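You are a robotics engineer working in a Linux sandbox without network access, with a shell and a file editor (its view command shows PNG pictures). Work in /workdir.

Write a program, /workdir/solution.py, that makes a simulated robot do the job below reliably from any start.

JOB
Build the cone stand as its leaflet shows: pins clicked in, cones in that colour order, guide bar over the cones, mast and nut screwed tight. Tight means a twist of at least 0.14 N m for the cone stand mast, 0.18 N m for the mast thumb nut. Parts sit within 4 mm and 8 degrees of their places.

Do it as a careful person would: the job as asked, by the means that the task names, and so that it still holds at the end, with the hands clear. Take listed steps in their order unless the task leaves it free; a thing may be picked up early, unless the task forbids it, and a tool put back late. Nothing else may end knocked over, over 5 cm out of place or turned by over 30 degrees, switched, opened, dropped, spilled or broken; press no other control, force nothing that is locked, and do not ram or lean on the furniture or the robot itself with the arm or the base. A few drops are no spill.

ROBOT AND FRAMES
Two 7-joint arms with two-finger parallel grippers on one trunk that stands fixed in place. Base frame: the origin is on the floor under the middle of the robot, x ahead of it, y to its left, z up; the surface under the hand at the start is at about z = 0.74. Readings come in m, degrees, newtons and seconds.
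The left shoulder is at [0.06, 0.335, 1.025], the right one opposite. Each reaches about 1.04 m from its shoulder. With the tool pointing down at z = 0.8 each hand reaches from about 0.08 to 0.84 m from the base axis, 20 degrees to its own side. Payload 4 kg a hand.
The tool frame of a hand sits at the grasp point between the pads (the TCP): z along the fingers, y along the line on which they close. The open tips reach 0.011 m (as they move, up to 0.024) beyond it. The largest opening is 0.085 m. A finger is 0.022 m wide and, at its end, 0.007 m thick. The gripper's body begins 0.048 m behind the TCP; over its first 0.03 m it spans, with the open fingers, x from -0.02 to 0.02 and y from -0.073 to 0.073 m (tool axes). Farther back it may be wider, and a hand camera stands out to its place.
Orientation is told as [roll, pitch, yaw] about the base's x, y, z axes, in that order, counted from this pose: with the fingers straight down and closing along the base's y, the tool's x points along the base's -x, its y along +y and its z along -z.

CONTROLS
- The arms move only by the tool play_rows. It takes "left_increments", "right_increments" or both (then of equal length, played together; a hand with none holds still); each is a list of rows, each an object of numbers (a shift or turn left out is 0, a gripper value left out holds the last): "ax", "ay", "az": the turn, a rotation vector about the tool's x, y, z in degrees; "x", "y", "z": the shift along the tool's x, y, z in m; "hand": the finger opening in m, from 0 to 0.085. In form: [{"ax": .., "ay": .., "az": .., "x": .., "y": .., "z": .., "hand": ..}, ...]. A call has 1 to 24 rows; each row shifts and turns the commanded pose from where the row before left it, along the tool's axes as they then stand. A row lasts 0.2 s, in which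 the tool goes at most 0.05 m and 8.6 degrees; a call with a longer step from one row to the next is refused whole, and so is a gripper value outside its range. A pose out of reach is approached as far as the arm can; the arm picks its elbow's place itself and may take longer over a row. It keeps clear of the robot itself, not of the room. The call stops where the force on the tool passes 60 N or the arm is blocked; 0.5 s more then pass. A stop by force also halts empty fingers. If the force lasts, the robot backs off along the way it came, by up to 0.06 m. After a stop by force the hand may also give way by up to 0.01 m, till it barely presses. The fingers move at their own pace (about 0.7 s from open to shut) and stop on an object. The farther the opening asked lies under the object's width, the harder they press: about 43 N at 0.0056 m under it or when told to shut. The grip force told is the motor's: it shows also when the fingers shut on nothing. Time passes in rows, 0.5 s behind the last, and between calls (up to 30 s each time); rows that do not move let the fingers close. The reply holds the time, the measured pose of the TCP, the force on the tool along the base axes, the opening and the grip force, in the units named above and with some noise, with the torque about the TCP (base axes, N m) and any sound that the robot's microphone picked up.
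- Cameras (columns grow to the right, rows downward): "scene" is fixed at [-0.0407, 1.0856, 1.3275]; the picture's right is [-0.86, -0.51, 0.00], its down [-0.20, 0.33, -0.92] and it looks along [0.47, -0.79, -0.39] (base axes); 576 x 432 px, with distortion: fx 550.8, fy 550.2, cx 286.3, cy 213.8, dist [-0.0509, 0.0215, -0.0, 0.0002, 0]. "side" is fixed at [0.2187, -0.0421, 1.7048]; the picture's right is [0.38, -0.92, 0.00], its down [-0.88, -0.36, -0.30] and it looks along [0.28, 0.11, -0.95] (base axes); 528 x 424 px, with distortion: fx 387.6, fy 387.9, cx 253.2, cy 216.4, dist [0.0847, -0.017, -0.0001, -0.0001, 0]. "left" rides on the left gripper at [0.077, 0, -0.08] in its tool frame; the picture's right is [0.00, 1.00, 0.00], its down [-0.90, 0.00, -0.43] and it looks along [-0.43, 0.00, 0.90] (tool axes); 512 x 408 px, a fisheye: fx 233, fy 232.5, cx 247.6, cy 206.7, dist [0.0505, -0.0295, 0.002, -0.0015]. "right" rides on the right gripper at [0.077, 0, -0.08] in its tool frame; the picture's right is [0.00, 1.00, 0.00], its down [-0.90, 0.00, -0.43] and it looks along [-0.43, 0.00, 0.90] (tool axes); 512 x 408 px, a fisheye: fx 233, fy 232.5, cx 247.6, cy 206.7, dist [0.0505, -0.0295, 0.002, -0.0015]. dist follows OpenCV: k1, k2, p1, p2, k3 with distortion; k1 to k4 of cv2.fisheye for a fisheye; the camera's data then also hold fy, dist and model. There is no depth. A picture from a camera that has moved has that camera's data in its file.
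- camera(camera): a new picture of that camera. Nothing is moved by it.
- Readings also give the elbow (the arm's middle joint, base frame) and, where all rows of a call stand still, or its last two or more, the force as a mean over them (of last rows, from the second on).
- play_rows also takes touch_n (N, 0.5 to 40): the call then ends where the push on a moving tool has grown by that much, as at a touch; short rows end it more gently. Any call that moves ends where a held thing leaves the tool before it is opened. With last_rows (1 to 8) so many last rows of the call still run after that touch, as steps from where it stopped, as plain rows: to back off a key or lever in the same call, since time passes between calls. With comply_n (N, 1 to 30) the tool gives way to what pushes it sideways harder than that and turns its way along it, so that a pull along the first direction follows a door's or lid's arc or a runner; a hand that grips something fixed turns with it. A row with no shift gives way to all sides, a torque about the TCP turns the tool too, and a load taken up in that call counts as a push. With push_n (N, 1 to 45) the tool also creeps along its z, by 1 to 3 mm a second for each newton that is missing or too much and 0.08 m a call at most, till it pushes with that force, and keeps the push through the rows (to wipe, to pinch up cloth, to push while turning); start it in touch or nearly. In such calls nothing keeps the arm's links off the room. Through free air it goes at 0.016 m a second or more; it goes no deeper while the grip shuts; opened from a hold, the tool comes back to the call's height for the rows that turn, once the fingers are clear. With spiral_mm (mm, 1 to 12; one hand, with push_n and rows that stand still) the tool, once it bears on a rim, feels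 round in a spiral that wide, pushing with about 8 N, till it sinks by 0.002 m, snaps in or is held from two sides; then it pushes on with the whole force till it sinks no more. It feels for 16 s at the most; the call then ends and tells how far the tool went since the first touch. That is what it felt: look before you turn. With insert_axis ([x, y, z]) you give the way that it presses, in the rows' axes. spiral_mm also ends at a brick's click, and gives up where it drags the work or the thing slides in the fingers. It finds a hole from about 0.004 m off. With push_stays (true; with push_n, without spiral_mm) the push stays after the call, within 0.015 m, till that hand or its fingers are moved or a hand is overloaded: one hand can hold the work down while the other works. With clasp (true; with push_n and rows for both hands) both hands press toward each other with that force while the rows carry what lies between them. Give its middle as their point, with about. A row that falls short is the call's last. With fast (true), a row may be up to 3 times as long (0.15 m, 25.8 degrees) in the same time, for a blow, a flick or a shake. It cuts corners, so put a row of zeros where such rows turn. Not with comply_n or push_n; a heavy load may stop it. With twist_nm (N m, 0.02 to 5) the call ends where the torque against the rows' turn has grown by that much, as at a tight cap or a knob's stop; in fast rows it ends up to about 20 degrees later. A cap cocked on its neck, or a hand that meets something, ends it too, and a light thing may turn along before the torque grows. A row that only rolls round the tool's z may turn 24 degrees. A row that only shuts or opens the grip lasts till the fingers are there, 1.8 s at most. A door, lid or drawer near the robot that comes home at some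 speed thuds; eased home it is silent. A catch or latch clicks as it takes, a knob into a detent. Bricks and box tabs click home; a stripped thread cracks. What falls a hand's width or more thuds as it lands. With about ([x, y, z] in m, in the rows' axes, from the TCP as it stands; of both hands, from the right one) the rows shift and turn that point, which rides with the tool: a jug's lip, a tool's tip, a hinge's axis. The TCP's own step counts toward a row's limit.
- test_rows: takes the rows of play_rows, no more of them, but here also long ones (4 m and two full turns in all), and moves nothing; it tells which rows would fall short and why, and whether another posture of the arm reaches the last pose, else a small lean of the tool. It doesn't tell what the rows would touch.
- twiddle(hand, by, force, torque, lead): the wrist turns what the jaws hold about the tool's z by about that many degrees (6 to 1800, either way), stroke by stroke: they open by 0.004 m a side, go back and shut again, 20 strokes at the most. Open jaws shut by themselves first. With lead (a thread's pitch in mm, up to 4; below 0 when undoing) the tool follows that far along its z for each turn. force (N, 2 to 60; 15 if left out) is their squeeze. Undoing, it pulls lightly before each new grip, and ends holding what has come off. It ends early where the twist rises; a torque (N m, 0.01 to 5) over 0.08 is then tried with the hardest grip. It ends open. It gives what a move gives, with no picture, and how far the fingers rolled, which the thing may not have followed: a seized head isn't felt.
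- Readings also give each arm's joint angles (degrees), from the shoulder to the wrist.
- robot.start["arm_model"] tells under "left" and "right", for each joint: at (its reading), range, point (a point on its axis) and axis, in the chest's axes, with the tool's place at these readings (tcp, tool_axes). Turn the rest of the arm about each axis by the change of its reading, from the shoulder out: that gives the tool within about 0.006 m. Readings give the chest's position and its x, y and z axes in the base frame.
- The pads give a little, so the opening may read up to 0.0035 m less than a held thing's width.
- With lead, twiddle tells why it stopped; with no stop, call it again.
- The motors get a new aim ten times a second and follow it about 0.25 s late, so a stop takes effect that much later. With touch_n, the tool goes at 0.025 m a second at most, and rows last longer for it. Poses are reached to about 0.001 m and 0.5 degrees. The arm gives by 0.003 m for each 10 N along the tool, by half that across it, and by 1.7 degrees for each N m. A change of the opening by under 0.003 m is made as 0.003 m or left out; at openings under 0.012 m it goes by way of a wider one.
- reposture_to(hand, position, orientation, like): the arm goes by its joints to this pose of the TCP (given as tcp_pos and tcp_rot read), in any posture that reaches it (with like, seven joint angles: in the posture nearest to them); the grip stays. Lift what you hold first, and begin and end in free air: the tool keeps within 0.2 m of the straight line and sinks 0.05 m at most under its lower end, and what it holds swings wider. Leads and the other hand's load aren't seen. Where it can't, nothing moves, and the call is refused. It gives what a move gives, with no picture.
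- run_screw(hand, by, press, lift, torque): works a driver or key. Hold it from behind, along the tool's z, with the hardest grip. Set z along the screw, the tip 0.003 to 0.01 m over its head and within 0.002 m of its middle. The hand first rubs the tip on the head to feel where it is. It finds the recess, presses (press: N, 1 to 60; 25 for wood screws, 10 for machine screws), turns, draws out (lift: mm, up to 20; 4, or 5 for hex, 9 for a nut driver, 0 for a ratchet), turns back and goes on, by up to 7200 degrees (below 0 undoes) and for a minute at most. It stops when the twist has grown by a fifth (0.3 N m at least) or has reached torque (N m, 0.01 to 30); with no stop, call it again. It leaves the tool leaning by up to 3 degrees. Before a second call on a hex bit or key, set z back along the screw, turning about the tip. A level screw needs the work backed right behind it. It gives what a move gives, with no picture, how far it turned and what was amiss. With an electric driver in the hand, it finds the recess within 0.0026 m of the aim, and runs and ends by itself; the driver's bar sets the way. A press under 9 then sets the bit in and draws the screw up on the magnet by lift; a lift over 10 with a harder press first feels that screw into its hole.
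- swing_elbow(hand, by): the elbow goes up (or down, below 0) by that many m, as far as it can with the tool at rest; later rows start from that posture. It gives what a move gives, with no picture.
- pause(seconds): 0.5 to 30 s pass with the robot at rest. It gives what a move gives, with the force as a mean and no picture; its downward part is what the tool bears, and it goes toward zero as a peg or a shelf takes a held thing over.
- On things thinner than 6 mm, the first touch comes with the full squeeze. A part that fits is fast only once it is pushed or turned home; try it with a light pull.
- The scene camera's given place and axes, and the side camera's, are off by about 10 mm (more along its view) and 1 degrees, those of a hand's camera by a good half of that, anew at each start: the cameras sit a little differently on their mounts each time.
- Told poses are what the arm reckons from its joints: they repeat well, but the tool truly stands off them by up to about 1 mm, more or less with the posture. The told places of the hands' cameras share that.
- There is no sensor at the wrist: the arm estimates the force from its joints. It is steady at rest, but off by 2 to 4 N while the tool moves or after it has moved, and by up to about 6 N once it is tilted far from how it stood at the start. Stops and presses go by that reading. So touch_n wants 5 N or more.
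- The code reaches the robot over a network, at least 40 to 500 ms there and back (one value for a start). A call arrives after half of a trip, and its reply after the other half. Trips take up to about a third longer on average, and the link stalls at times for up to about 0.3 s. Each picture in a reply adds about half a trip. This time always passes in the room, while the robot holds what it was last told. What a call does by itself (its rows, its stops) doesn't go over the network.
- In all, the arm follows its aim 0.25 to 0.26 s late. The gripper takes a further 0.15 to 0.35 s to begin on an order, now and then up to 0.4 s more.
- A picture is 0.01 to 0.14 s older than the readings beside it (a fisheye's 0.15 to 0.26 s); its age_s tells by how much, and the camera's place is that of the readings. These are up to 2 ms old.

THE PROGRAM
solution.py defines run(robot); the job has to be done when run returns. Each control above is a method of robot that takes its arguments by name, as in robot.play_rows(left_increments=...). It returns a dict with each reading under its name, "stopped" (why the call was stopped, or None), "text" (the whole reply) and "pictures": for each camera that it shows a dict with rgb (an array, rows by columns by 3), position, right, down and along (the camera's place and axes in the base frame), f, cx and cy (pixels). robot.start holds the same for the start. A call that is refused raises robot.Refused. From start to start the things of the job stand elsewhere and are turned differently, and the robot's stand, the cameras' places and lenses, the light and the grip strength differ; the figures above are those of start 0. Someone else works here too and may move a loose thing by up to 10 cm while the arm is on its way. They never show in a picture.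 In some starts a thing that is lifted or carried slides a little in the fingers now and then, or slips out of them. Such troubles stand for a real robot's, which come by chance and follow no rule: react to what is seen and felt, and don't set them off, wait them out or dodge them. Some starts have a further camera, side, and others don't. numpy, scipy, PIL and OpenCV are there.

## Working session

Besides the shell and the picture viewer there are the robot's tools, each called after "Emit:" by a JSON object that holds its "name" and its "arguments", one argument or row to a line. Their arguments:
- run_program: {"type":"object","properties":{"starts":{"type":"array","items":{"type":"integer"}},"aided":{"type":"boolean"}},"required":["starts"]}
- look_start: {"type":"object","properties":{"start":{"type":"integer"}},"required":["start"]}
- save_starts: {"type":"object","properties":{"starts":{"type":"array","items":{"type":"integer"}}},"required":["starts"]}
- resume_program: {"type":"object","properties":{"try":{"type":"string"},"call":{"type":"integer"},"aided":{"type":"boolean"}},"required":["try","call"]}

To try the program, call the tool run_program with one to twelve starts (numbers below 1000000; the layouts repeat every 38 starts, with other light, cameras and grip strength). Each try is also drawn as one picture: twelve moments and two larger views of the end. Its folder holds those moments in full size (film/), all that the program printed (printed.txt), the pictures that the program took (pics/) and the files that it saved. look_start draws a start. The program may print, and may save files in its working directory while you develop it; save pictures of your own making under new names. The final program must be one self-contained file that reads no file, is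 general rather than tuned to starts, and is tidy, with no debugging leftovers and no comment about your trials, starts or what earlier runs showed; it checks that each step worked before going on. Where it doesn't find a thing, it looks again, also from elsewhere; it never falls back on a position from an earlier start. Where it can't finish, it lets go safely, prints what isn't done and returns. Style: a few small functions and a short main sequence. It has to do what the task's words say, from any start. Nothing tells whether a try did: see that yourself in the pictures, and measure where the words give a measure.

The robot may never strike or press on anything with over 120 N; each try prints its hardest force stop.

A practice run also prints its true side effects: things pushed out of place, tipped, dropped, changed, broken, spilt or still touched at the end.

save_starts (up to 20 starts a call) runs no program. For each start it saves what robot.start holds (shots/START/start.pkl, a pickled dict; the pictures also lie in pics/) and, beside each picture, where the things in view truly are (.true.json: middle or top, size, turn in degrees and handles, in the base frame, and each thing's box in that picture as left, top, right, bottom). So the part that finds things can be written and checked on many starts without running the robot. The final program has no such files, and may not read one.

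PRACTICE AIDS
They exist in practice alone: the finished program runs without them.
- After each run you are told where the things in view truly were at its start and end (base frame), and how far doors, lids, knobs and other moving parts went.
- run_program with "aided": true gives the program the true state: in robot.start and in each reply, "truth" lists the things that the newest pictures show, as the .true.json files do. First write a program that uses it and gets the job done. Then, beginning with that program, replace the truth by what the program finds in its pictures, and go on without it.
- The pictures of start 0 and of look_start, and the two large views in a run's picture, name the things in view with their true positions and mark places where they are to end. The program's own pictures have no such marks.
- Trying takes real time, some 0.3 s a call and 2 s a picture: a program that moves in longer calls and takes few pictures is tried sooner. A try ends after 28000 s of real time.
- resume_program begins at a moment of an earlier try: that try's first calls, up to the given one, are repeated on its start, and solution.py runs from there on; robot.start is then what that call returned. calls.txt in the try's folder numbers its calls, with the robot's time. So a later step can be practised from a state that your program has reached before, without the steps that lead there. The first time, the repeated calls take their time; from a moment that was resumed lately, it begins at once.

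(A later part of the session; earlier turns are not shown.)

```bash
cd /workdir; cat src/40_eyes.py src/45_scene.py
```

```text
# ---------------------------------------------------------------- seeing

# The colour of each kind against the table, in logarithms: red over green, green over blue, least and most brightness.
TINTS = {"base": (0.6, 0.05, -1.1, -0.2), "print": (0.6, 0.05, -2, -0.7), "block": (0.31, 0.38, -1.0, -0.2),
         "orange": (0.62, 0.7, -1.3, 0), "teal": (-0.76, 0, -1.3, 0), "pink": (0.44, -0.14, -0.6, 0.2),
         "nut": (0.25, 0.7, -1.4, 0.4), "pin": (0.02, 0.01, 0.22, 9), "bar": (0, -0.05, -9, -0.8),
         "holder": (0, -0.04, -9, -1.2), "mast": (0, -0.04, -9, -1.2)}
CELL = 0.004
GRID = np.mgrid[0.15:1.1:CELL, -0.6:0.6:CELL].transpose(1, 2, 0)
HIDDEN = 9.0
RISES = np.arange(0, 0.033, CELL)  # how much higher than on the bare table a fallen thing may lie


def tinted(thing):
    """The slabs of a thing that have its colour."""
    return thing.slabs[:1 if thing.kind in COLOURS else 2 if thing.kind == "mast" else None]


def sample(image, pixels, outside=0.0, how=cv2.INTER_LINEAR):
    pixels = pixels.astype(np.float32).reshape(len(pixels), -1, 2)
    return cv2.remap(image, pixels, None, how, borderValue=outside)


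def mounted(seen, mount):
    """Points in a camera's told axes, put right by the turn and shift by which it truly sits off."""
    return seen + np.cross(mount[..., :3], seen) + mount[..., 3:]


class View:
    """A picture from a hand's camera: its colours, measured against the table around them, and how streaky it is."""

    def __init__(self, hand, picture):
        self.picture, self.name, self.mount = picture, hand.name, hand.mount
        self.axes = np.array([picture["right"], picture["down"], picture["along"]]).T
        balls = hand_balls(hand.opening)
        balls = balls[(balls[:, 0] < 0.03) & (balls[:, 2] > -0.105)]
        self.fingers = hand.pose[:3] + balls[:, :3] @ hand.axes.T, balls[:, 3]
        red, green, blue = np.log(cv2.GaussianBlur(picture["rgb"].astype(np.float32), (0, 0), 0.6) + 6).transpose(2, 0, 1)
        light = (red + green + blue) / 3
        colours, self.plain = self.balanced(np.dstack([red - green, green - blue, light]))
        self.colours = np.dstack([colours, cv2.GaussianBlur(abs(cv2.Laplacian(light, -1, ksize=3)), (0, 0), 1)])

    def blind(self):
        """The pixels that show the fingers or nothing."""
        picture, centres = self.picture, self.seen(self.fingers[0])
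        blind = np.ones(picture["rgb"].shape[:2], np.uint8)
        cv2.circle(blind, (int(picture["cx"]), int(picture["cy"])), int(1.06 * picture["f"]), 0, -1)
        for pixel, size in zip(self.pixels(centres), self.fingers[1] / np.linalg.norm(centres, axis=1)):
            cv2.circle(blind, pixel.astype(int), int(1.3 * picture["f"] * size + 2), 1, -1)
        return blind

    def balanced(self, colours):
        """The colours less that of the table nearby, and the pixels that look like bare table."""
        grid = np.mgrid[0.25:0.9:0.01, -0.4:0.4:0.01, TABLE:1].transpose(1, 2, 3, 0).reshape(-1, 3)
        pixels, blind = self.pixels(self.seen(grid)), self.blind()
        table = sample(colours, pixels)[sample(blind, pixels, 1) == 0]
        colours = colours - np.median(table[table[:, 2] >= np.median(table[:, 2])], axis=0)
        usual = np.zeros_like(colours)
        for darker in (0.8, 0.2):
            plain = (np.hypot(*colours.transpose(2, 0, 1)[:2]) < 0.1) & ((usual - colours)[..., 2] < darker) & (blind == 0)
            sums = cv2.GaussianBlur(np.dstack([colours * plain[..., None], plain]).astype(np.float32), (0, 0), 14)
            usual = sums[..., :3] / (sums[..., 3:] + 0.02)
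        return colours - usual, plain

    def seen(self, points):
        return mounted((points - self.picture["position"]) @ self.axes, self.mount)

    def pixels(self, seen):
        picture, aside = self.picture, np.linalg.norm(seen[..., :2], axis=-1, keepdims=True) + 1e-9
        angle = np.minimum(np.arctan2(aside, seen[..., 2:]), 1.5)
        bent = angle * np.polyval([*picture["dist"][3::-1], 1], angle ** 2)
        return seen[..., :2] / aside * bent * (picture["f"], picture["fy"]) + (picture["cx"], picture["cy"])

    def cover(self, things):
        """For each pixel, how high the known thing is that it shows, and that thing's number, from 1."""
        cover = np.zeros((*self.colours.shape[:2], 2), np.float32)
        lines = []
        for number, thing in enumerate(things, 1):
            for slab in thing.slabs:
                points = thing.world(rings(slab, 0.02, 0.01 if thing.kind == "leaflet" else 0.003, 16))
                lines += zip(points[..., 2].mean(1), [number] * len(points), self.pixels(self.seen(points)))
        for height, number, line in sorted(lines, key=lambda line: line[0]):
            cv2.fillPoly(cover, [np.round(8 * line).astype(np.int32)], (height, number), shift=3)
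        cover[self.blind() > 0] = HIDDEN, 0
        return cover


def likeness(colours, kind):
    """How much colours look like this kind of thing: 1 for its own, 0 for that of the table."""
    red, blue, least, most = TINTS[kind]

    def off(colours):
        shade = colours[..., 2] - np.clip(colours[..., 2], least, most)
        return np.sqrt((colours[..., 0] - red) ** 2 + (colours[..., 1] - blue) ** 2 + (0.6 * shade) ** 2)

    chrome = np.clip(1.3 * colours[..., 3] - 0.15, 0, 0.5) if kind == "mast" else 0
    return np.maximum(1 - off(colours) / off(np.zeros(3)), chrome).astype(np.float32)


def overhead(layers, height):
    """A map of a measure at this height; it is high only where all pictures that see the place agree."""
    count, total, squares = 0.5, 0, 1e-6
    for view, measure, cover in layers:
        pixels = view.pixels(view.seen(np.dstack([GRID, np.full(GRID.shape[:2], height)])))
        visible = sample(cover, pixels, HIDDEN, cv2.INTER_NEAREST) < height - 0.003
        values = visible * sample(measure, pixels)
        count, total, squares = count + visible, total + values, squares + values ** 2
    return (total / count * (total ** 2 / squares / count) ** 1.5).astype(np.float32)


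def table_top(views):
    """The cells of the grid that lie on the table."""
    plain = overhead([(view, view.plain.astype(np.float32), view.blind()) for view in views], TABLE) > 0.3
    _, patches = cv2.connectedComponents(cv2.erode(plain.astype(np.uint8), np.ones((5, 5))))
    largest = patches == np.bincount(patches[patches > 0], minlength=2).argmax()
    return cv2.fillConvexPoly(np.zeros(plain.shape), cv2.convexHull(cv2.findNonZero(largest.astype(np.uint8))), 1)


def search(model, views, things, table):
    """Moves the model across the table to where it best explains the pictures, and tells how well it does."""
    layers = []
    for view in views:
        cover = view.cover(things)
        alike = np.array([False] + [TINTS.get(thing.kind) == TINTS[model.kind] for thing in things])[cover[..., 1].astype(int)]
        like = likeness(view.colours, model.kind)
        layers.append((view, 2 * like ** 3 if model.kind == "mast" else like, cover[..., 0] + np.float32(HIDDEN) * alike))
    shape = Thing(model.kind, model.pose * [0, 0, 1, 0, 1])
    shape.slabs = tinted(shape)
    heights = shape.world(np.c_[shape.slabs[:, :2], shape.slabs[:, 4:6].mean(1)])[:2, 2]
    maps = [np.max([overhead(layers, height + rise) for rise in (RISES if model.fallen else [0])], axis=0) for height in heights]
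    half = int(np.hypot(*shape.world(shape.skin()).T[:2]).max() / CELL) + 4
    cells = np.mgrid[-half:half + 1, -half:half + 1, :1].transpose(1, 2, 3, 0)[:, :, 0] * CELL
    best = -1
    for heading in range(0, 360, 3) if shape.pose[4] or shape.slabs[:, 2:4].any() else [0]:
        shape.pose[3] = heading
        distances = np.array([shape.distance(cells + height * UP[:3]) for height in heights])
        inside, around = distances < CELL / 2, (distances > 0.005) & (distances < 0.014)
        kernels = inside / inside.sum() - 1.2 * around / around.sum()
        score = table * sum(cv2.filter2D(level, -1, kernel) for level, kernel in zip(maps, kernels))
        if score.max() > best:
            best, model.pose[:4] = score.max(), np.r_[GRID[np.unravel_index(score.argmax(), score.shape)], shape.pose[2:4]]
    return best


def glance(views, points, measure):
    """The mean of a measure of the colours that the pictures show at each of the points."""
    total, count = 0, 1e-6
    for view in views:
        pixels = view.pixels(view.seen(points))
        visible = sample(view.blind(), pixels, 1) == 0
        total, count = total + visible * measure(sample(view.colours, pixels)), count + visible
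    return (total / count).reshape(points.shape[:-1])


def prop_up(model, views):
    """Raises and tilts the model of a fallen thing to where the pictures show most of its colour."""
    skin = np.concatenate([np.concatenate(rings(slab * [1, 1, 1, 1, 1, 1, 0.7, 0.7], 0.02, 0.01, 6)) for slab in tinted(model)])
    middle = model.world(skin.mean(0))
    poses = np.array([model.pose + (0, 0, 0, 0, tilt) for tilt in (range(-30, 31, 3) if model.lying() else [0])])
    poses[:, :3] = middle - axes(poses[:, 3], poses[:, 4]) @ skin.mean(0)
    poses = np.concatenate([poses + UP * rise for rise in RISES])
    points = poses[:, None, :3] + skin @ np.swapaxes(axes(poses[:, 3], poses[:, 4]), 1, 2)
    like = glance(views, points, lambda colours: likeness(colours, model.kind)).mean(1)
    model.pose = poses[(like - (points[..., 2].min(1) < TABLE - 0.003)).argmax()]


def silhouette(thing, eye):
    """Points of a thing's outline as seen from the eye, each with its tangent and outward way, in its own frame."""
    eye, up, pieces = thing.local(eye), UP[:3], []
    for slab in tinted(thing):
        z0, z1, r0, r1 = slab[4:]
        core, ways = rim(slab, 0.005, 40)
        low, high = core + r0 * ways + z0 * up, core + r1 * ways + z1 * up
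        facing = ((eye - low) * (ways + up * (r0 - r1) / (z1 - z0))).sum(1) > 0
        for points, shown, out in ((low, eye[2] < z0, -up), (high, eye[2] > z1, up)):
            pieces.append(np.stack([points, np.cross(up, ways), ways + out], 1)[facing != shown])
        for i in [] if slab[2:4].any() else np.flatnonzero(facing != np.roll(facing, 1)):
            pieces.append(np.stack(np.broadcast_arrays(spaced(low[i], high[i], 0.003), high[i] - low[i], ways[i]), 1))
    return np.concatenate(pieces)


def edges(view, cover, thing, number, reach):
    """Looks for the thing's outline within so many pixels of where it should be.

    Gives the visible points of the outline, and for each the normal of the plane through the camera
    in which the edge was found, and how sure that edge is.
    """
    outline = silhouette(thing, view.picture["position"])
    points, focal = thing.world(outline[:, 0]), view.picture["f"]
    rays = view.seen(points)
    tangents, outwards = (view.seen(points + outline[:, i] @ axes(*thing.pose[3:]).T) - rays for i in (1, 2))
    rays /= np.linalg.norm(rays, axis=1, keepdims=True)
    normals = np.cross(tangents, rays)
    normals *= (np.sign((normals * outwards).sum(1)) / (np.linalg.norm(normals, axis=1) + 1e-12))[:, None]
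    steps = np.arange(-reach - 2, reach + 2.1, 0.5)
    pixels = view.pixels(rays[:, None] + steps[:, None] / focal * normals[:, None])
    height, shown = sample(cover, pixels[:, len(steps) // 2 + 5], (HIDDEN, 0), cv2.INTER_NEAREST)[:, 0].T
    visible = (shown != number) & (height < points[:, 2] + 0.003)
    colours = sample(view.colours, pixels)
    like = 2 * colours[..., 2] if thing.kind in ("pin", "tip") else likeness(colours, thing.kind)
    strength = np.linalg.norm((colours[:, 5:-3] - colours[:, 3:-5]) * (1, 1, 0.5, 0), axis=-1)
    sure = np.maximum(like[:, :-8] - like[:, 8:], 0)
    peaks = (strength >= np.roll(strength, 1, 1)) & (strength >= np.roll(strength, -1, 1))
    merit = (peaks * sure * np.sqrt(strength) * np.exp(-(steps[4:-4] / reach) ** 2 / 2))[:, 1:-1]
    row, best = np.arange(len(points)), merit.argmax(1)
    before, peak, after = (strength[row, best + i] for i in range(3))
    offsets = steps[best + 5] + np.clip(0.25 * (after - before) / (2 * peak - before - after + 1e-6), -0.25, 0.25)
    sure = np.minimum(sure[row, best + 1] / 0.4, 1) * (merit[row, best] > 0)
    return outline[visible, 0], (focal * normals - offsets[:, None] * rays)[visible], sure[visible]


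def freedom(thing, views):
    """How far each part of a thing's pose may be off before it is seen. One picture can't tell a height."""
    return (0.004, 0.004, 0.003, 5, 3) if thing.fallen and len(views) > 1 else (0.003, 0.003, 1e-6, 2, 1e-4)


def adjust(subjects, views, things, reaches=(8, 5, 3, 2), mounts=()):
    """Fits the subjects' poses, and any camera mounts given, to their outlines in the pictures.

    Tells for each subject how many points of its outline were in sight, and what share of them was found.
    """
    things = subjects + [thing for thing in things if thing not in subjects]
    start = np.concatenate([thing.pose for thing in subjects] + list(mounts))
    start[5 * len(subjects):] = 0
    spread = np.concatenate([freedom(thing, views) for thing in subjects] + [[0.012] * 3 + [0.005, 0.005, 0.015]] * len(mounts))
    for reach in reaches:
        found = []
        for view in views:
            cover = view.cover(things)
            found += [(i, view, *edges(view, cover, thing, i + 1, reach)) for i, thing in enumerate(subjects)]
        counts = [len(entry[2]) for entry in found]
        owner = np.repeat([entry[0] for entry in found], counts)
        local, planes, sure = (np.concatenate([entry[i] for entry in found]) for i in (2, 3, 4))
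        eyes, eye_axes, side = (np.repeat([get(entry[1]) for entry in found], counts, axis=0) for get in (
            lambda view: view.picture["position"], lambda view: view.axes, lambda view: view.name == "right"))

        def misses(pose_step=0, mount_step=0):
            poses = (np.array([thing.pose for thing in subjects]) + pose_step)[owner]
            points = poses[:, :3] + np.einsum("nij,nj->ni", axes(poses[:, 3], poses[:, 4]), local)
            seen = mounted(np.einsum("ni,nij->nj", points - eyes, eye_axes),
                           np.repeat([entry[1].mount for entry in found], counts, axis=0) + mount_step)
            return (planes * seen).sum(1) / np.linalg.norm(seen, axis=1)

        slopes, miss = np.zeros((len(owner), len(start))), misses()
        for i, step in enumerate(1e-5 * np.eye(5)):
            slopes[np.arange(len(owner)), 5 * owner + i] = (misses(pose_step=step) - miss) / 1e-5
        for i, step in enumerate(1e-5 * np.eye(6) if mounts else []):
            slopes[np.arange(len(owner)), 5 * len(subjects) + 6 * side + i] = (misses(mount_step=step) - miss) / 1e-5
        now, change = np.concatenate([thing.pose for thing in subjects] + list(mounts)), np.zeros(len(start))
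        for scale in reach * np.array([1, 0.5, 0.3, 0.25]):
            weighted = slopes.T * sure / (1 + ((miss + slopes @ change) / scale) ** 2)
            change = np.linalg.solve(weighted @ slopes + np.diag(spread ** -2.0), (start - now) / spread ** 2 - weighted @ miss)
        for values, step in zip([thing.pose for thing in subjects] + list(mounts),
                                np.split(change, np.cumsum([5] * len(subjects) + [6] * len(mounts)))):
            values += step
    counts = np.bincount(owner, minlength=len(subjects))
    agree = sure / (1 + (miss + slopes @ change) ** 4)
    return counts, np.bincount(owner, agree, len(subjects)) / np.maximum(counts, 1)


class Scene:
    """What is known of the things on the table."""

    def __init__(self, robot, hands):
        self.robot, self.mounts = robot, [hand.mount for hand in hands]
        self.things = [Thing(kind) for kind in ("base", "block", "leaflet", *COLOURS, *["holder"] * 3, "bar", "nut")]
        self.base, self.block, self.leaflet = self.things[:3]
        self.things += [Thing(kind, seat=(self.block, seat)) for kind, seats in BLOCK_SEATS.items() for seat in seats]
        self.table, self.cone_order = 0, None

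    def look(self, hand, label=None):
        hand.play([{}])
        reply = self.robot.camera(camera=hand.name)
        record(self, hand, reply, label)  # dev
        return View(hand, reply["pictures"][hand.name])

    def known(self, but=None):
        return [thing for thing in self.things if thing is not but and not thing.root().lost]

    def loose(self):
        return [thing for thing in self.known(but=self.leaflet) if not thing.seat and not thing.held]

    def fitted(self, kind):
        return next(thing for thing in self.things if thing.kind == kind and thing.root() is self.base)

    def next_part(self, kind):
        """The part of this kind to fit next: one that stands rather than one that has fallen, and the nearest."""
        return min((thing for thing in self.known() if thing.kind == kind and thing.root() is not self.base),
                   key=lambda thing: thing.lying() + np.linalg.norm(thing.pose[:2] - self.base.pose[:2] * [0.6, 1]))

    def settle(self):
        for thing in self.things:
            if thing.seat:
                thing.pose = thing.seat[0].place(*thing.seat[1])

    def candidate(self, kind, views, z=0, lean=0, fallen=False):
        """The likeliest thing of this kind that isn't known yet, and what share of its outline is seen."""
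        known, table, tried = self.known(), self.table, []
        for _ in range(4):
            thing = Thing(kind, (0, 0, TABLE + z, 0, lean))
            thing.fallen = fallen
            score = search(thing, views, known + [entry[2] for entry in tried], table)
            table = table * (np.linalg.norm(GRID - thing.pose[:2], axis=-1) > 0.012)
            if fallen:
                prop_up(thing, views)
            _, (share,) = adjust([thing], views, known, (10, 6, 4, 3, 2), self.mounts if not known else ())
            tried.append((score, share, thing))
            note("   candidate", kind, fallen, round(score, 2), round(share, 2), thing.pose, error(thing))  # dev
            if share > 0.5 and score > 0.12:
                break
        score, share, thing = max(tried, key=lambda entry: entry[0] * entry[1])
        return share * (share > 0.35 and score > 0.08), thing

    def read_leaflet(self, views):
        """Finds the leaflet by its two dark pictures, and reads the order of the cones from it."""
        share, found = self.candidate("print", views, lean=LEAFLET_LEAN)
        spots = found.world(np.array(DRAWN_CONES))
        like = {colour: glance(views, spots, lambda colours: likeness(colours, colour)) for colour in COLOURS}
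        note("   order", like)  # dev
        self.cone_order = max(permutations(COLOURS), key=lambda order: sum(like[colour][i] for i, colour in enumerate(order)))
        found.pose[4] = 0
        return share, found

    def right_way_round(self, thing, views):
        """Tells the ends of the base by its holes and those of the block by the mast's dark foot."""
        marks = np.array([(*hole, 0.016) for hole in (MAST_HOLE, *PIN_HOLES)] if thing is self.base else [(0.07, 0, 0.04)])
        light = [glance(views, thing.world(marks * [way, way, 1]), lambda colours: colours[:, 2]).mean() for way in (1, -1)]
        note("   ends", thing.kind, light)  # dev
        thing.pose[3] += 180 * (light[1] < light[0])

    def whereabouts(self, thing, views):
        """The best find for a part that was seen before: it may have been moved, or have fallen anywhere."""
        finds = [(0, None)]
        if thing.kind not in BLOCK_SEATS:
            share, found = self.candidate(thing.kind, views)
            finds.append((1.15 * share, found))
        if finds[-1][0] < 0.8:
            finds += [self.candidate(thing.kind, views, *attitude, fallen=True) for attitude in ATTITUDES[thing.kind]]
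        return max(finds, key=lambda find: find[0])

    def locate(self, thing, views):
        if thing is self.leaflet:
            share, found = self.read_leaflet(views)
        elif thing.home is not None and thing.kind in ATTITUDES:
            share, found = self.whereabouts(thing, views)
        else:
            share, found = self.candidate(thing.kind, views)
        if not share:
            return
        before, thing.pose, thing.fallen, thing.lost = thing.pose, found.pose, found.fallen, False
        if thing in (self.base, self.block) and thing.home is None:
            self.right_way_round(thing, views)
        elif thing in (self.base, self.block):
            thing.pose[3] = before[3] + (pose[3] - before[3] + 90) % 180 - 90
        self.settle()
        for found in self.known():
            found.home = found.pose.copy() if found.home is None else found.home

    def take_stock(self, views):
        """Finds whatever is not where it was, and tells what couldn't be found."""
        self.table, loose = np.maximum(self.table, table_top(views)), self.loose()
        if loose:
            for thing, count, share in zip(loose, *adjust(loose, views, self.known(), (3, 2))):
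                thing.lost = share < 0.3
                if share < 0.5: note("   stock", thing.kind, count, share)  # dev
        for thing in self.things:
            if thing.lost and not thing.seat:
                self.locate(thing, views)
        return [thing for thing in self.things if thing.lost and not thing.seat]

    def calibrate(self, views):
        adjust(self.loose(), views, self.known(), (4, 3, 2, 2), self.mounts)
        self.settle()

    def measure_fallen(self, thing, views):
        """Fits a fallen thing either way round, and keeps the way that suits the pictures better."""
        middle = thing.world(UP[:3] * thing.height / 2)
        ways = [thing.pose, np.r_[2 * middle - thing.pose[:3], thing.pose[3] + 180, 180 - thing.pose[4]]][:1 + thing.lying()]
        shares = []
        for thing.pose in ways:
            shares += list(adjust([thing], views, self.known(), (6, 4, 3, 2, 2))[1])
        thing.pose = ways[np.argmax(shares)]
        note("   fallen", thing.kind, np.array(shares), thing.pose, error(thing))  # dev

    def confirm(self, view, target):
        """Measures the target anew from close by, and tells what isn't where it was."""
        near = [thing for thing in self.loose() if np.linalg.norm(thing.pose[:3] - view.picture["position"]) < 0.42]
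        before = [thing.pose.copy() for thing in near]
        counts, shares = adjust(near, [view], self.known(), (5, 3, 2)) if near else ([], [])
        for thing, pose, count, share in zip(near, before, counts, shares):
            thing.lost = count > 30 and share < 0.15
            if thing is target or (share < 0.35 and count > 20): note("   see", thing.kind, thing is target, count, round(share, 2), (thing.pose - pose) * [1e3, 1e3, 1e3, 1, 1], error(thing))  # dev
            if thing is not target or count < 15 or share < 0.3:
                thing.pose = pose
        self.settle()
        return [thing for thing in near if thing.lost]
```

```bash
cd /workdir; cat src/50_plan.py; cat src/90_dev.py
```

```text
# ---------------------------------------------------------------- planning

TRAVEL = 0.87  # height of the fingertips over all loose parts
SLACK = 0.018  # how much wider than a part the jaws open


def clearance(poses, balls, things):
    """Least distance from the balls, carried along to each pose, to the things."""
    centres = poses[..., None, :3] + balls[:, :3] @ np.swapaxes(tool_axes(poses), -1, -2)
    least = np.full(poses.shape[:-1], 0.06)
    for thing in things:
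        span = 0.11 + 2 * abs(thing.slabs[:, :4]).max() + thing.height * thing.lying()
        near = (centres[..., 2] - balls[:, 3] < thing.top() + 0.06) & (abs(centres[..., :2] - thing.pose[:2]).max(-1) < span)
        distances = np.ones(near.shape)
        distances[near] = thing.distance(centres[near])
        least = np.minimum(least, (distances - balls[:, 3]).min(-1))
    return least


def laden_balls(pose, opening, thing):
    """Balls that fill a hand at this pose and cover the thing that it carries, if any."""
    load = thing.world(thing.skin()) if thing else np.zeros((0, 3))
    return np.r_[hand_balls(opening), np.c_[(load - pose[:3]) @ tool_axes(pose), np.full(len(load), 0.002)]]


def crowding(clear):
    return (np.maximum(0.04 - clear, 0) / 0.12) ** 2


def waypoints(hand, ends):
    """Poses within the arm's reach by way of which it might go from one end to the other."""
    random = np.random.default_rng(0)
    poses = [end + UP * rise for end in ends for rise in (0.02, 0.04, 0.08, 0.13, 0.2, 0.26)]
    poses += [end + np.r_[random.uniform([-0.2, -0.15, 0], [0.06, 0.15, 0.25]) * spread, 0, 0]
              for end in ends for spread in [0.4, 1, 1] * 20]
    poses += [np.r_[hand.shoulder[:2] * [1, 0.6] + [ahead, 0], 1.1, end[3], end[4] * share]
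              for end in ends for ahead in (0.36, 0.5) for share in (0, 1)]
    return np.array(poses)[hand.strain(np.array(poses)) < 1]


def route(hand, start, goal, balls, things):
    """Poses that lead to the goal, short and well clear of the things; None if there is no way."""
    nodes, things = np.r_[[start, goal], waypoints(hand, (start, goal))], [*things, TABLE_TOP]
    room = clearance(nodes, balls, things)
    least, usable = min(0.008, room[:2].min() - 0.002), (room > 0.01) | (np.arange(len(nodes)) < 2)
    nodes, room = nodes[usable], room[usable]
    lengths = np.linalg.norm((nodes[:, None] - nodes) * [1, 1, 1, 0.002, 0.003], axis=-1)
    guesses = lengths + 0.05 + 3 * (crowding(room[:, None]) + crowding(room))
    costs = np.full(lengths.shape, np.nan)
    for tries in range(300):
        total, before = dijkstra(np.where(np.isnan(costs), guesses * (1 + tries / 40), costs), indices=0,
                                 return_predecessors=True)
        if total[1] > 1000:
            break
        path = [1]
        while path[0] != 0:
            path.insert(0, before[path[0]])
        legs = [(a, b) for a, b in zip(path, path[1:]) if np.isnan(costs[a, b])]
        if not legs:
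            return nodes[path[1:]]
        for a, b in legs:
            poses = np.linspace(nodes[a], nodes[b], int(lengths[a, b] / 0.012) + 3)[1:-1]
            clear = clearance(poses, balls, things)
            blocked = clear.min() < least or hand.strain(poses).max() > max(hand.strain(nodes[a]), 1) + 0.01
            costs[a, b] = 1000 * blocked + lengths[a, b] + 0.05 + crowding(clear).sum()
            if blocked:
                like = np.exp(-(lengths[a][:, None] ** 2 + lengths[b] ** 2) / 0.1 ** 2)
                guesses += 0.15 * like
    return None


def pad_corner(lean):
    """How far the lowest corner of a leaning pad lies under the middle of its end."""
    return 0.011 * (abs(np.cos(np.radians(lean))) + abs(np.sin(np.radians(lean))))


def hold_at(width, low, lean, turn=None):
    return Hold(np.array([0, 0, low + pad_corner(lean)]), lean, width, turn)


def hand_pose(pose, hold, heading):
    """Where a hand with this hold and heading is while the part has the given pose."""
    tilt = pose[4] * np.cos(np.radians(pose[3] - heading))
    x, y, z = pose[:3] + axes(heading, tilt) @ hold.offset
    return np.array([x, y, max(z, TABLE + 0.001 + pad_corner(hold.lean + tilt)), heading, hold.lean + tilt])


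def over(thing, pose):
    """How far a hand at this pose has to rise to be clear of the thing between its fingers."""
    return thing.top() + pad_corner(pose[4]) + 0.01 - pose[2]


def rate_headings(hand, thing, hold, rise, things):
    """Headings at which the hand can hold the thing and rise from there, each with a cost."""
    if hold.turn is not None:
        headings = (thing.pose[3] + hold.turn) % 360 + np.array([-360, 0])
    elif thing.lying():
        headings = thing.pose[3] % 180 + np.array([-360, -180, 0, 180])
    else:
        headings = np.arange(-240, 241, 10.0)
    poses = np.array([hand_pose(thing.pose, hold, heading) for heading in headings])
    rise = max(rise, over(thing, poses[0]))
    columns = poses[:, None] + spaced(0, rise, 0.02)[:, None] * UP
    strain = hand.strain(columns).max(1)
    usable = (strain < 1) & (-52 < poses[:, 4]) & (poses[:, 4] < 70)
    columns, balls = columns[usable], hand_balls(hold.width + SLACK)
    clear = np.min([clearance(columns, balls, things), clearance(columns, balls[PAD_BALLS:], [thing]) + 0.01,
                    clearance(columns, balls[PAD_BALLS:], [TABLE_TOP]) * 2], axis=(0, 2))
    costs = np.where(clear > 0.004, (np.maximum(0.025 - clear, 0) / 0.008) ** 2 + 1.5 * strain[usable] ** 8, np.inf)
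    return headings[usable], costs


def plan_transfer(hands, thing, goal, rise, things, tried=()):
    """The best (cost, hand, hold, heading at the thing) to take a thing to the goal; cost inf if there is none."""
    others = [other for other in things if other is not thing]
    width, lows, leans = GRIPS[thing.kind]
    plans = [(np.inf, None, None, None)]
    for lean, lean_cost in (STEEP_LEANS if thing.lying() else leans).items():
        for rank, low in enumerate(lows):
            for hand in hands:
                fixed = lean_cost + 1.5 * rank + 3 * tried.count((hand, lean))
                for turn in (0, 180) if thing.kind == "bar" else (None,):
                    if fixed > plans[0][0]:
                        continue
                    hold = hold_at(width, low, lean, turn)
                    takes, take_costs = rate_headings(hand, thing, hold, 0.04, others)
                    puts, put_costs = rate_headings(hand, Thing(thing.kind, goal), hold, rise, others)
                    costs = fixed + take_costs[:, None] + put_costs + abs(takes[:, None] - puts) / 200
                    if costs.size and costs.min() < plans[0][0]:
                        i, j = np.unravel_index(costs.argmin(), costs.shape)
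                        start, end = hand_pose(thing.pose, hold, takes[i]), hand_pose(goal, hold, puts[j])
                        balls = laden_balls(start, width, thing)
                        if route(hand, start + 0.04 * UP, end + rise * UP, balls, others) is not None:
                            plans.insert(0, (costs.min(), hand, hold, takes[i]))
    return plans[0]


def free_spots(thing, attitude, things):
    """Poses with this (z, heading, lean) at empty places among the kit's parts, the roomiest and handiest first."""
    hull = cv2.convexHull(np.array([other.home[:2] for other in things if other.kind != "leaflet"], np.float32))
    skin = Thing(thing.kind, (0, 0, *attitude)).world(thing.skin())
    corners = skin[np.r_[skin.argmin(0)[:2], skin.argmax(0)[:2]], :2]
    spots = np.array([(x, y, 0, 0, 0) for x in np.arange(0.3, 0.9, 0.02) for y in np.arange(-0.5, 0.5, 0.02)
                      if all(cv2.pointPolygonTest(hull, (x + dx, y + dy), True) > -0.04 for dx, dy in corners)])
    room = clearance(spots, np.c_[skin * [1, -1, -1], np.zeros(len(skin))], [other for other in things if other is not thing])
    chosen = []
    for i in np.argsort(np.linalg.norm(spots[:, :2] - (0.55, 0), axis=1) - 4 * room):
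        if room[i] > 0.02 and all(np.linalg.norm(spots[i, :2] - spot[:2]) > 0.055 for spot in chosen):
            chosen.append(spots[i] + (0, 0, *attitude))
    return chosen


def plan_relay(hands, thing, goal, rise, things, tried=()):
    """The best (cost, spot, plan to there) to take a thing to the goal by way of a spot on the table.

    A fallen thing may be stood up there, or only be turned so that it can be stood up next.
    """
    stands = thing.kind not in BLOCK_SEATS
    spots = free_spots(thing, (TABLE, goal[3], 0), things)[:14] if stands else []
    if thing.lying():
        z, lean = LYING[thing.kind]
        spots += [spot for heading in range(0, 360, 45) for spot in free_spots(thing, (TABLE + z, heading, lean), things)[:5]]
    others, best = [other for other in things if other is not thing], (np.inf, None, None)
    for spot in spots:
        there = Thing(thing.kind, spot)
        ahead = (np.r_[spot[:2], TABLE, 0, 0], 0.06) if stands and there.lying() else (goal, rise)
        onward = plan_transfer(hands, there, *ahead, others)[0] + 15 * (stands and there.lying())
        if onward + 1 < best[0]:
            first = plan_transfer(hands, thing, spot, 0.06, things, tried)
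            best = min(best, (first[0] + onward, spot, first[1:]), key=lambda relay: relay[0])
    return best




# ---- development logging only
import pickle
np.set_printoptions(suppress=True,precision=3,linewidth=250)
NAMES={'cone stand base':'base','cone stand mast':'mast','spool pin':'pin','cone holder':'holder','hemming thread cone':'cone','thread guide bar':'bar','mast thumb nut':'nut','pin block':'block','cone stand leaflet':'leaflet'}
def true_pose(t):
    k=NAMES[t['name']]; p=np.array([*t['centre'][:2],t['foot_top_z'][0],t['yaw'],0],float)
    if k=='bar': p[:3]+=axes(p[3])@[0,0.0288,0]; p[3]-=90
    if k=='block': p[3]+=90
    if k=='leaflet': p[3]+=90; p[:3]+=axes(p[3])@[-0.0965,0,0]
    return k,p
class _D: n=0; t=0; log=None; truth=[]
def note(*a):
    _D.log=_D.log or open('log.txt','w'); print(f'[{_D.t:.0f}]',*a,file=_D.log,flush=True)
def _k(th): return 'cone' if th.kind in COLOURS else th.kind
def error(th):
    c=[t for t in _D.truth if NAMES[t['name']]==_k(th)] if th.kind!='print' else []
    if not c: return None
    if th.fallen:
        m=th.world(np.array([.0288*(th.kind=='bar'),0,th.height/2])); t=min(c,key=lambda t:np.linalg.norm(m-t['centre']))
        return 'L',((m-t['centre'])*1e3).round(1).tolist(),'tilt',t['tilt']
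    p=min((true_pose(t)[1] for t in c),key=lambda p:np.linalg.norm(p[:2]-th.pose[:2]))
    return ((th.pose[:2]-p[:2])*1e3).round(1).tolist()+[round(float((th.pose[3]-p[3]+180)%360-180),1)]*(th.kind in('base','bar','block','leaflet'))
def record(s,hand,r,label):
    _D.t=hand.reply['time']; pic=r['pictures'][hand.name]; truth=r.get('truth',[])
    pickle.dump(dict(pic=pic,hand=hand.name,tcp=hand.tcp,axes=hand.axes,pose=hand.pose,w=hand.opening,truth=truth,label=label,mounts=np.array(s.mounts),held=s.things.index(hand.held) if hand.held else None,hold=tuple(hand.hold or ()),lost=[t.root().lost for t in s.things],things=[(t.kind,t.pose.copy(),t.seat[0].kind if t.seat else None) for t in s.things]),open(f'v{_D.n:03d}.pkl','wb')); _D.n+=1
    _D.truth=[t for t in truth if t['name'] in NAMES]
    if hand.held:
        c=[t for t in _D.truth if NAMES[t['name']]==_k(hand.held)]
        if c:
            t=min(c,key=lambda t:np.linalg.norm(np.array(t['centre'])-hand.pose[:3])); m=hand.held.world(np.array([.0288*(hand.held.kind=='bar'),0,hand.held.height/2]))
            note(f'v{_D.n-1} {label} {hand.held.kind}: off',np.round((np.array(t['centre'])-m)@axes(hand.pose[3])*1000,1),'tilt',t['tilt'],'w',hand.opening)
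    elif label.startswith(('fitted','stroke','square')):
        note(f'v{_D.n-1}',label,' '.join(f"{NAMES[t['name']]}({t['centre'][0]},{t['centre'][1]},{t['foot_top_z'][0]} y{t['yaw']:.0f} t{t['tilt']})" for t in _D.truth if (np.hypot(*(t['centre'][:2]-hand.pose[:2]))<0.05 or 'base' in t['name'] or (t['tilt']>5 and 'leaf' not in t['name']))))
    elif label.startswith('confirm'): note(f'v{_D.n-1}',label)
```

```bash
cd /workdir; cat src/60_job.py
```

```text
# ---------------------------------------------------------------- the steps

SURVEY = np.array([(0.47, 0.18, 1.07, -160, 0), (0.52, 0.16, 1.07, -90, 15), (0.47, 0.22, 1.07, -20, 5),
                   (0.66, 0.16, 1.07, -10, 25), (0.55, 0.12, 1.07, 75, 15)])


class Job:
    def __init__(self, robot):
        self.hands = [Hand(robot, "left"), Hand(robot, "right")]
        self.scene = Scene(robot, self.hands)
        self.tried = []  # the hands and leans taken so far in this step

    def way(self, hand, goal):
        return route(hand, hand.pose, goal, laden_balls(hand.pose, hand.opening, hand.held), self.scene.known(but=hand.held))

    def travel(self, hand, goal):
        """Brings a hand to a pose, with the other hand out of the way."""
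        for other in self.hands:
            if other is not hand and np.linalg.norm(other.pose[:3] - other.rest[:3]) > 0.05:
                self.park(other)
        if hand.twisted() and not hand.held:
            self.park(hand)
        poses = self.way(hand, goal)
        if poses is None:
            raise Setback(f"the {hand.name} hand finds no clear way")
        hand.go(*poses)
        hand.hover = goal[2]

    def park(self, hand):
        aside = np.r_[hand.rest[:3], hand.pose[3:]]
        for goal in (aside, hand.rest)[::1 if hand.twisted() else -1]:
            poses = self.way(hand, goal)
            if poses is not None:
                hand.move(*poses)
                break
        if np.linalg.norm(hand.pose[:3] - hand.rest[:3]) > 0.1:
            raise Setback(f"the {hand.name} hand can't get out of the way")
        if hand.twisted():
            note("UNTWIST", hand.name, hand.joints)  # dev
            hand.untwist()
            note("   ->", hand.joints, hand.pose)  # dev

    def survey(self):
        """Looks over the table from high up till all the kit is found, and at what has fallen from close by."""
        views = []
        for aside in (0, 0.1):
            for hand in sorted(self.hands, key=lambda hand: -np.linalg.norm(hand.pose[:3] - hand.rest[:3])):
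                for pose in [] if hand.held else SURVEY + (aside / 3, aside, 0, 0, 0):
                    self.travel(hand, pose * [1, hand.side, 1, hand.side, 1])
                    views.append(self.scene.look(hand, "survey"))
            missing = self.scene.take_stock(views)
            if not missing:
                break
        else:
            raise Setback(f"the {missing[0].kind} is nowhere to be seen")
        for thing in self.scene.loose():
            if thing.fallen:
                self.scene.measure_fallen(thing, views + self.look_round(thing))
        note("stock", [(t.kind, error(t)) for t in self.scene.known()])  # dev
        return views

    def look_round(self, thing):
        """Pictures of a thing from close by and from all sides, by both hands."""
        views, middle = [], thing.world(UP[:3] * thing.height / 2)
        for hand in [hand for hand in self.hands if not hand.held]:
            for turn in (120, 40, -40, -120):
                poses = np.array([np.r_[middle[:2] + back * (hand.shoulder[:2] - middle[:2]), z,
                                        hand.bearing(middle) + turn * hand.side, 0]
                                  for back in np.arange(0, 0.4, 0.04) for z in (0.86, 0.9, 0.94)])
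                clear = clearance(poses, hand_balls(hand.opening), self.scene.known())
                for pose in poses[(hand.strain(poses) < 0.97) & (clear > 0.03)][:1]:
                    if self.way(hand, pose) is not None:
                        self.travel(hand, pose)
                        views.append(self.scene.look(hand, "calibrate"))
        return views

    def prepare(self):
        """Finds the kit, and from close views of the base how the cameras truly sit."""
        for hand in self.hands:
            hand.go(np.r_[hand.pose[:2], 1.08, hand.pose[3:]])
        self.scene.calibrate(self.survey() + self.look_round(self.scene.base))
        note("mounts", np.array(self.scene.mounts) * [57, 57, 57, 1e3, 1e3, 1e3], self.scene.cone_order)  # dev

    def confirm(self, hand, thing):
        gone = self.scene.confirm(self.scene.look(hand, "confirm " + thing.kind), thing.root())
        if gone:
            raise Setback(f"the {gone[0].kind} has been moved")

    def pick(self, hand, thing, hold, heading):
        """Takes the thing and lifts it clear of its seat."""
        self.tried.append((hand, hold.lean))
        pose = hand_pose(thing.pose, hold, heading)
        self.travel(hand, pose + UP * max(over(thing, pose), min(TRAVEL - pose[2], 0.1)))
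        hand.grip(hold.width + SLACK)
        self.confirm(hand, thing)
        pose = hand_pose(thing.pose, hold, heading)
        hand.go(pose + UP * over(thing, pose), within=0.001)
        self.confirm(hand, thing)
        if hold.turn is not None or thing.lying():
            heading += (thing.pose[3] - heading + 90) % 180 - 90
        pose = hand_pose(thing.pose, hold, heading)
        if hand.lower(pose + UP * 0.001, touch=8) > 0.004:
            raise Setback(f"the fingers met something at the {thing.kind}")
        hand.go(pose, within=0.0008)
        hand.grip(0)
        if not -0.004 < hand.opening - hold.width < 0.003:
            note("opening", hand.opening)  # dev
            raise Setback(f"the fingers missed the {thing.kind}")
        hand.take(thing, hold)
        self.scene.look(hand, "gripped")  # dev
        hand.move(pose + UP * 0.015, step=0.008)
        hand.go(pose + UP * 0.04)
        self.scene.look(hand, "lifted")  # dev

    def fetch(self, thing, goal, rise):
        """Picks the thing up so that it can be taken to the goal, if need be by way of a better place on the table."""
        for _ in range(4):
            things = self.scene.known()
            cost, hand, hold, heading = plan_transfer(self.hands, thing, goal, rise, things, self.tried)
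            awkward = cost + 20 * (thing.lying() and thing.kind not in BLOCK_SEATS)
            if awkward < 12:
                break
            relay_cost, spot, first = plan_relay(self.hands, thing, goal, rise, things, self.tried)
            if relay_cost + 5 >= awkward:
                break
            note("relay", thing.kind, round(cost, 1), round(relay_cost, 1), spot, first[0].name, first[1].lean, first[2])  # dev
            self.pick(first[0], thing, *first[1:])
            self.set_down(first[0], spot)
            self.tried = []
        if cost == np.inf:
            raise Setback(f"no hand can bring the {thing.kind}")
        note("plan", thing.kind, round(cost, 1), hand.name, hold.offset[2].round(3), hold.lean, heading, hand.joints)  # dev
        self.pick(hand, thing, hold, heading)
        return hand

    def carry(self, hand, goal, rise):
        """Brings the held thing to so far over the goal, and tells the heading that it took for it."""
        headings, costs = rate_headings(hand, Thing(hand.held.kind, goal), hand.hold, rise, self.scene.known(but=hand.held))
        for i in np.argsort(costs + abs(headings - hand.pose[3]) / 200)[:4]:
            pose = hand_pose(goal, hand.hold, headings[i]) + UP * rise
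            if costs[i] < np.inf and self.way(hand, pose) is not None:
                self.travel(hand, pose)
                return headings[i]
        raise Setback(f"the {hand.name} hand can't bring the {hand.held.kind} to its place")

    def set_down(self, hand, spot):
        pose = hand_pose(spot, hand.hold, self.carry(hand, spot, 0.06))
        hand.go(pose + UP * 0.015)
        hand.lower(pose - UP * 0.008)
        hand.held.pose = spot.copy()
        self.release(hand)

    def release(self, hand):
        thing = hand.let_go()
        hand.grip(hand.hold.width + SLACK)
        hand.go(hand.pose + UP * over(thing, hand.pose))

    def feel_rim(self, hand, seated, rim, aside):
        """Sets the held part down just beside its seat, and tells how much higher than thought the hand is then."""
        beside = seated + np.r_[aside, rim, 0, 0]
        hand.go(beside + UP * 0.008)
        higher = hand.lower(beside - UP * 0.012) - 0.012
        note("rim", round(higher * 1000, 1))  # dev
        if higher < -0.009:
            raise Setback(f"the {hand.held.kind} doesn't meet its seat")
        return higher

    def find_hole(self, hand, seated, rim):
        """Feels the held stud into its hole in the base."""
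        inward = self.scene.base.pose[:2] - seated[:2]
        top = seated[2] + rim + self.feel_rim(hand, seated, rim, 0.008 * inward / np.linalg.norm(inward))
        for x, y in ((0, 0), (0.003, 0), (-0.002, 0.003), (-0.002, -0.003)):
            aim = np.r_[seated[:2] + (x, y), top, seated[3:]]
            hand.shift(UP[:3] * (top + 0.005 - hand.pose[2]))
            hand.go(aim + UP * 0.004, within=0.0008)
            for touch in (7, 10):
                if hand.pose[2] > top - 0.0025:
                    hand.lower(aim - UP * 0.012, touch)
                    note("touch", touch, (hand.pose - aim)[:3] * 1000)  # dev
            if hand.pose[2] > top - 0.0025:
                top = hand.pose[2]
                hand.play([{}] * 2, push_n=8, spiral_mm=5, insert_axis=(-hand.axes[2]).tolist())
                note("spiral", (hand.pose - aim)[:3] * 1000, hand.reply["stopped"])  # dev
            if hand.pose[2] < top - 0.0025:
                return
            top = hand.pose[2] + 0.0005
        raise Setback(f"the {hand.held.kind} doesn't find its hole")

    def slip_on(self, hand, seated, rim):
        """Lowers the held part over its post; where it lands on the post, lifts it and tries a little to each side."""
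        if rim < 0.01:
            seated = seated + UP * self.feel_rim(hand, seated, rim, 0.006 * axes(seated[3])[:2, 1])
        for number in range(60):
            radius, angle = 0.0007 * np.sqrt(number), 2.4 * number
            aim = seated + np.r_[radius * np.cos(angle), radius * np.sin(angle), 0, 0, 0]
            if hand.pose[2] < seated[2] + rim + 0.004:
                hand.shift(UP[:3] * (seated[2] + rim + 0.005 - hand.pose[2]))
            hand.go(aim + UP * (rim + 0.005), within=0.0008)
            left = hand.lower(aim - UP * 0.008) - 0.008
            note("peck", number, round(left * 1000, 1), hand.force)  # dev
            if left < max(rim - 0.008, rim / 2):
                break
        else:
            raise Setback(f"the {hand.held.kind} doesn't find its post")
        for touch in (8, 12):
            if left > 0.002:
                left = hand.lower(aim - UP * 0.009, touch) - 0.009
                note("deeper", touch, round(left * 1000, 1), hand.force)  # dev
        if left > 0.007:
            raise Setback(f"the {hand.held.kind} doesn't go down on its post")

    def click(self, hand):
        """Presses the held pin straight down till it snaps in."""
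        start, pressed = hand.pose.copy(), np.zeros(3)
        for _ in range(22):
            shift = np.r_[start[:2] - hand.pose[:2], -0.003]
            hand.shift(shift, np.zeros(3))
            pressed += shift
            snapped = "snap" in hand.reply["text"]
            if snapped or hand.force[2] > 50 or hand.pose[2] < start[2] - 0.012:
                break
        note("click", snapped, (hand.pose - start)[:3] * 1000, hand.force)  # dev
        hand.shift(*[(UP[:3] * (hand.pose[2] - start[2]) - pressed) / 2] * 2)
        if not snapped:
            raise Setback("the pin doesn't click in")

    def fit(self, kind, hole, z, rim):
        """Puts a part of this kind on its seat, z over the table, which it meets so much higher, and lets go."""
        base = self.scene.base
        seat, rise = (*hole, z, -90), rim + 0.014
        hand = next((hand for hand in self.hands if hand.held), None)
        hand = hand or self.fetch(self.scene.next_part(kind), base.place(*seat), rise)
        thing, heading = hand.held, self.carry(hand, base.place(*seat), rise)
        self.confirm(hand, base)
        note("   joints", hand.pose, hand.joints)  # dev
        seated = hand_pose(base.place(*seat), hand.hold, heading)
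        if kind in ("mast", "pin"):
            self.find_hole(hand, seated, rim)
        else:
            self.slip_on(hand, seated, rim)
        if kind == "pin":
            self.click(hand)
            seat = (*hole, 0.006, -90)
        self.scene.look(hand, "seated")  # dev
        thing.seat = base, seat
        self.release(hand)
        thing.pose = base.place(*seat)
        self.scene.look(hand, "fitted " + kind)  # dev

    def plan_strokes(self, thing, width, low):
        """The hand, hold and first and last heading for the longest strokes round an upright part."""
        others = [other for other in self.scene.known(but=thing) if other.kind != "bar"]
        for lean, least in ((0, 120), (10, 100), (18, 90), (25, 80), (32, 50)):
            for hand in sorted(self.hands, key=lambda hand: np.linalg.norm(hand.shoulder - thing.pose[:3])):
                hold = hold_at(width, low, lean)
                headings, costs = rate_headings(hand, thing, hold, 0, others)
                headings = headings[(costs < 4) & (abs(headings - hand.bearing(thing.pose)) < 145)]
                longest = max(np.split(headings, np.flatnonzero(np.diff(headings) > 10) + 1), key=len)
                if len(longest) and longest[-1] - longest[0] >= least:
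                    return hand, hold, longest[-1], longest[0]
        raise Setback(f"no hand can turn the {thing.kind}")

    def screw(self, kind, grip, degrees, pitch, tight):
        """Turns the part, stroke by stroke, till it has gone so many degrees in all; if tight, till its twist stops it."""
        thing = self.scene.fitted(kind)
        hand, hold, first, last = self.plan_strokes(thing, *grip)
        note("strokes", hand.name, hold.lean, first, last, hand.joints)  # dev
        middle = hand_pose(thing.pose, hold, (first + last) / 2)
        self.travel(hand, middle + UP * over(thing, middle))
        hand.grip(hold.width + 0.012)
        self.confirm(hand, thing)
        if hand.lower(hand_pose(thing.pose, hold, middle[3])) > 0.004:
            raise Setback(f"the fingers met something at the {kind}")
        stops = 0
        while (stops < 2 and thing.turned < degrees + 900) if tight else thing.turned < degrees - 10:
            start = hand_pose(thing.pose, hold, first) - UP * pitch * min(thing.turned, degrees) / 360
            hand.go(start, within=0.001)
            hand.grip(0)
            if abs(hand.opening - hold.width) > 0.004:
                raise Setback(f"the fingers missed the {kind}")
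            ending = tight and thing.turned > degrees - 60
            sweep = min(first - last, max(degrees - 50 - thing.turned, 60) if tight else degrees - thing.turned)
            count = int(sweep / (5 if ending else 8.4 if hold.lean else 20)) + 1
            stopped = hand.play([row(turn=-sweep / count * tool_axes(start)[2])] * count, about=[0, 0, PAD], twist_nm=0.3)
            done = first - hand.pose[3]
            thing.turned += done
            note("  stroke", round(thing.turned), round(done), hand.opening, hand.reply[hand.name + "_grasp_force"], hand.reply[hand.name + "_torque"], bool(stopped), "crack" in hand.reply["text"], hand.joints)  # dev
            stops = stops + 1 if stopped and thing.turned > degrees else 0
            hand.grip(hold.width + 0.012)
            if not hold.lean and done > 20:
                hand.play([row(turn=[0, 0, -done / count])] * count)
        hand.go(np.r_[hand.pose[:3], middle[3:]])
        hand.go(hand.pose + UP * over(thing, hand.pose))
        self.scene.look(hand, "stroke")  # dev
        if tight and stops < 2:
            raise Setback(f"the {kind} doesn't get tight")

    def square_bar(self):
        """Shuts the jaws round the bar's stem where it should lie, which turns it over the cones."""
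        bar = self.scene.fitted("bar")
        options = []
        for hand in self.hands:
            for lean in (0, 15, 25, 35):
                for turn, ahead in ((0, 0.033), (180, -0.033)):
                    hold = Hold(np.array([ahead, 0, 0.001 + pad_corner(lean)]), lean, 0.012, turn)
                    headings, costs = rate_headings(hand, bar, hold, 0.035, self.scene.known(but=bar))
                    options += [(cost + LEANS[lean], hand, hand_pose(bar.pose, hold, heading))
                                for heading, cost in zip(headings, costs) if cost < np.inf]
        if not options:
            raise Setback("no hand can reach the guide bar")
        _, hand, pose = min(options, key=lambda option: option[0])
        note("square", hand.name, pose)  # dev
        self.travel(hand, pose + UP * 0.035)
        hand.grip(0.045)
        self.scene.look(hand, "square")  # dev
        if hand.lower(pose) > 0.004:
            raise Setback("the fingers met something at the guide bar")
        hand.go(pose, within=0.0006)
        hand.grip(0)
        hand.grip(0.03)
        hand.go(pose + UP * 0.035)
        self.scene.look(hand, "squared")  # dev

    def recover(self):
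        """After a setback, gets the hands clear of the work and finds what was lost."""
        for hand in self.hands:
            if not hand.held and hand.opening < 0.045:
                hand.grip(max(hand.opening, 0.01) + SLACK)
            if hand.pose[2] < hand.hover:
                hand.move(hand.pose + UP * (hand.hover - hand.pose[2]), step=0.02)
        self.survey()

    def attempt(self, step, *args):
        self.tried = []
        for number in range(5):
            try:
                if number:
                    self.recover()
                return step(*args)
            except Setback as setback:
                note("SETBACK", setback, [hand.joints for hand in self.hands])  # dev
                reason = str(setback)
        raise Setback(reason)


def run(robot):
    job = Job(robot)
    try:
        job.prepare()
        job.attempt(job.fit, "mast", MAST_HOLE, 0.011, 0.005)
        job.attempt(job.screw, "mast", COLLAR, 1450, 0.00125, True)
        for hole in PIN_HOLES:
            job.attempt(job.fit, "pin", hole, 0.0125, 0.0035)
        for hole in PIN_HOLES:
            job.attempt(job.fit, "holder", hole, 0.016, 0.070)
        for colour, hole in zip(job.scene.cone_order, PIN_HOLES):
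            job.attempt(job.fit, colour, hole, 0.021, 0.065)
        job.attempt(job.fit, "bar", MAST_HOLE, 0.206, 0.026)
        job.attempt(job.fit, "nut", MAST_HOLE, 0.224, 0.008)
        job.attempt(job.screw, "nut", (0.025, 0.0015), 2040, 0.001, False)
        job.attempt(job.square_bar)
        job.attempt(job.screw, "nut", (0.025, 0.0015), 2190, 0.001, True)
        for hand in job.hands:
            job.park(hand)
    except Setback as setback:
        print("not done:", setback)
```

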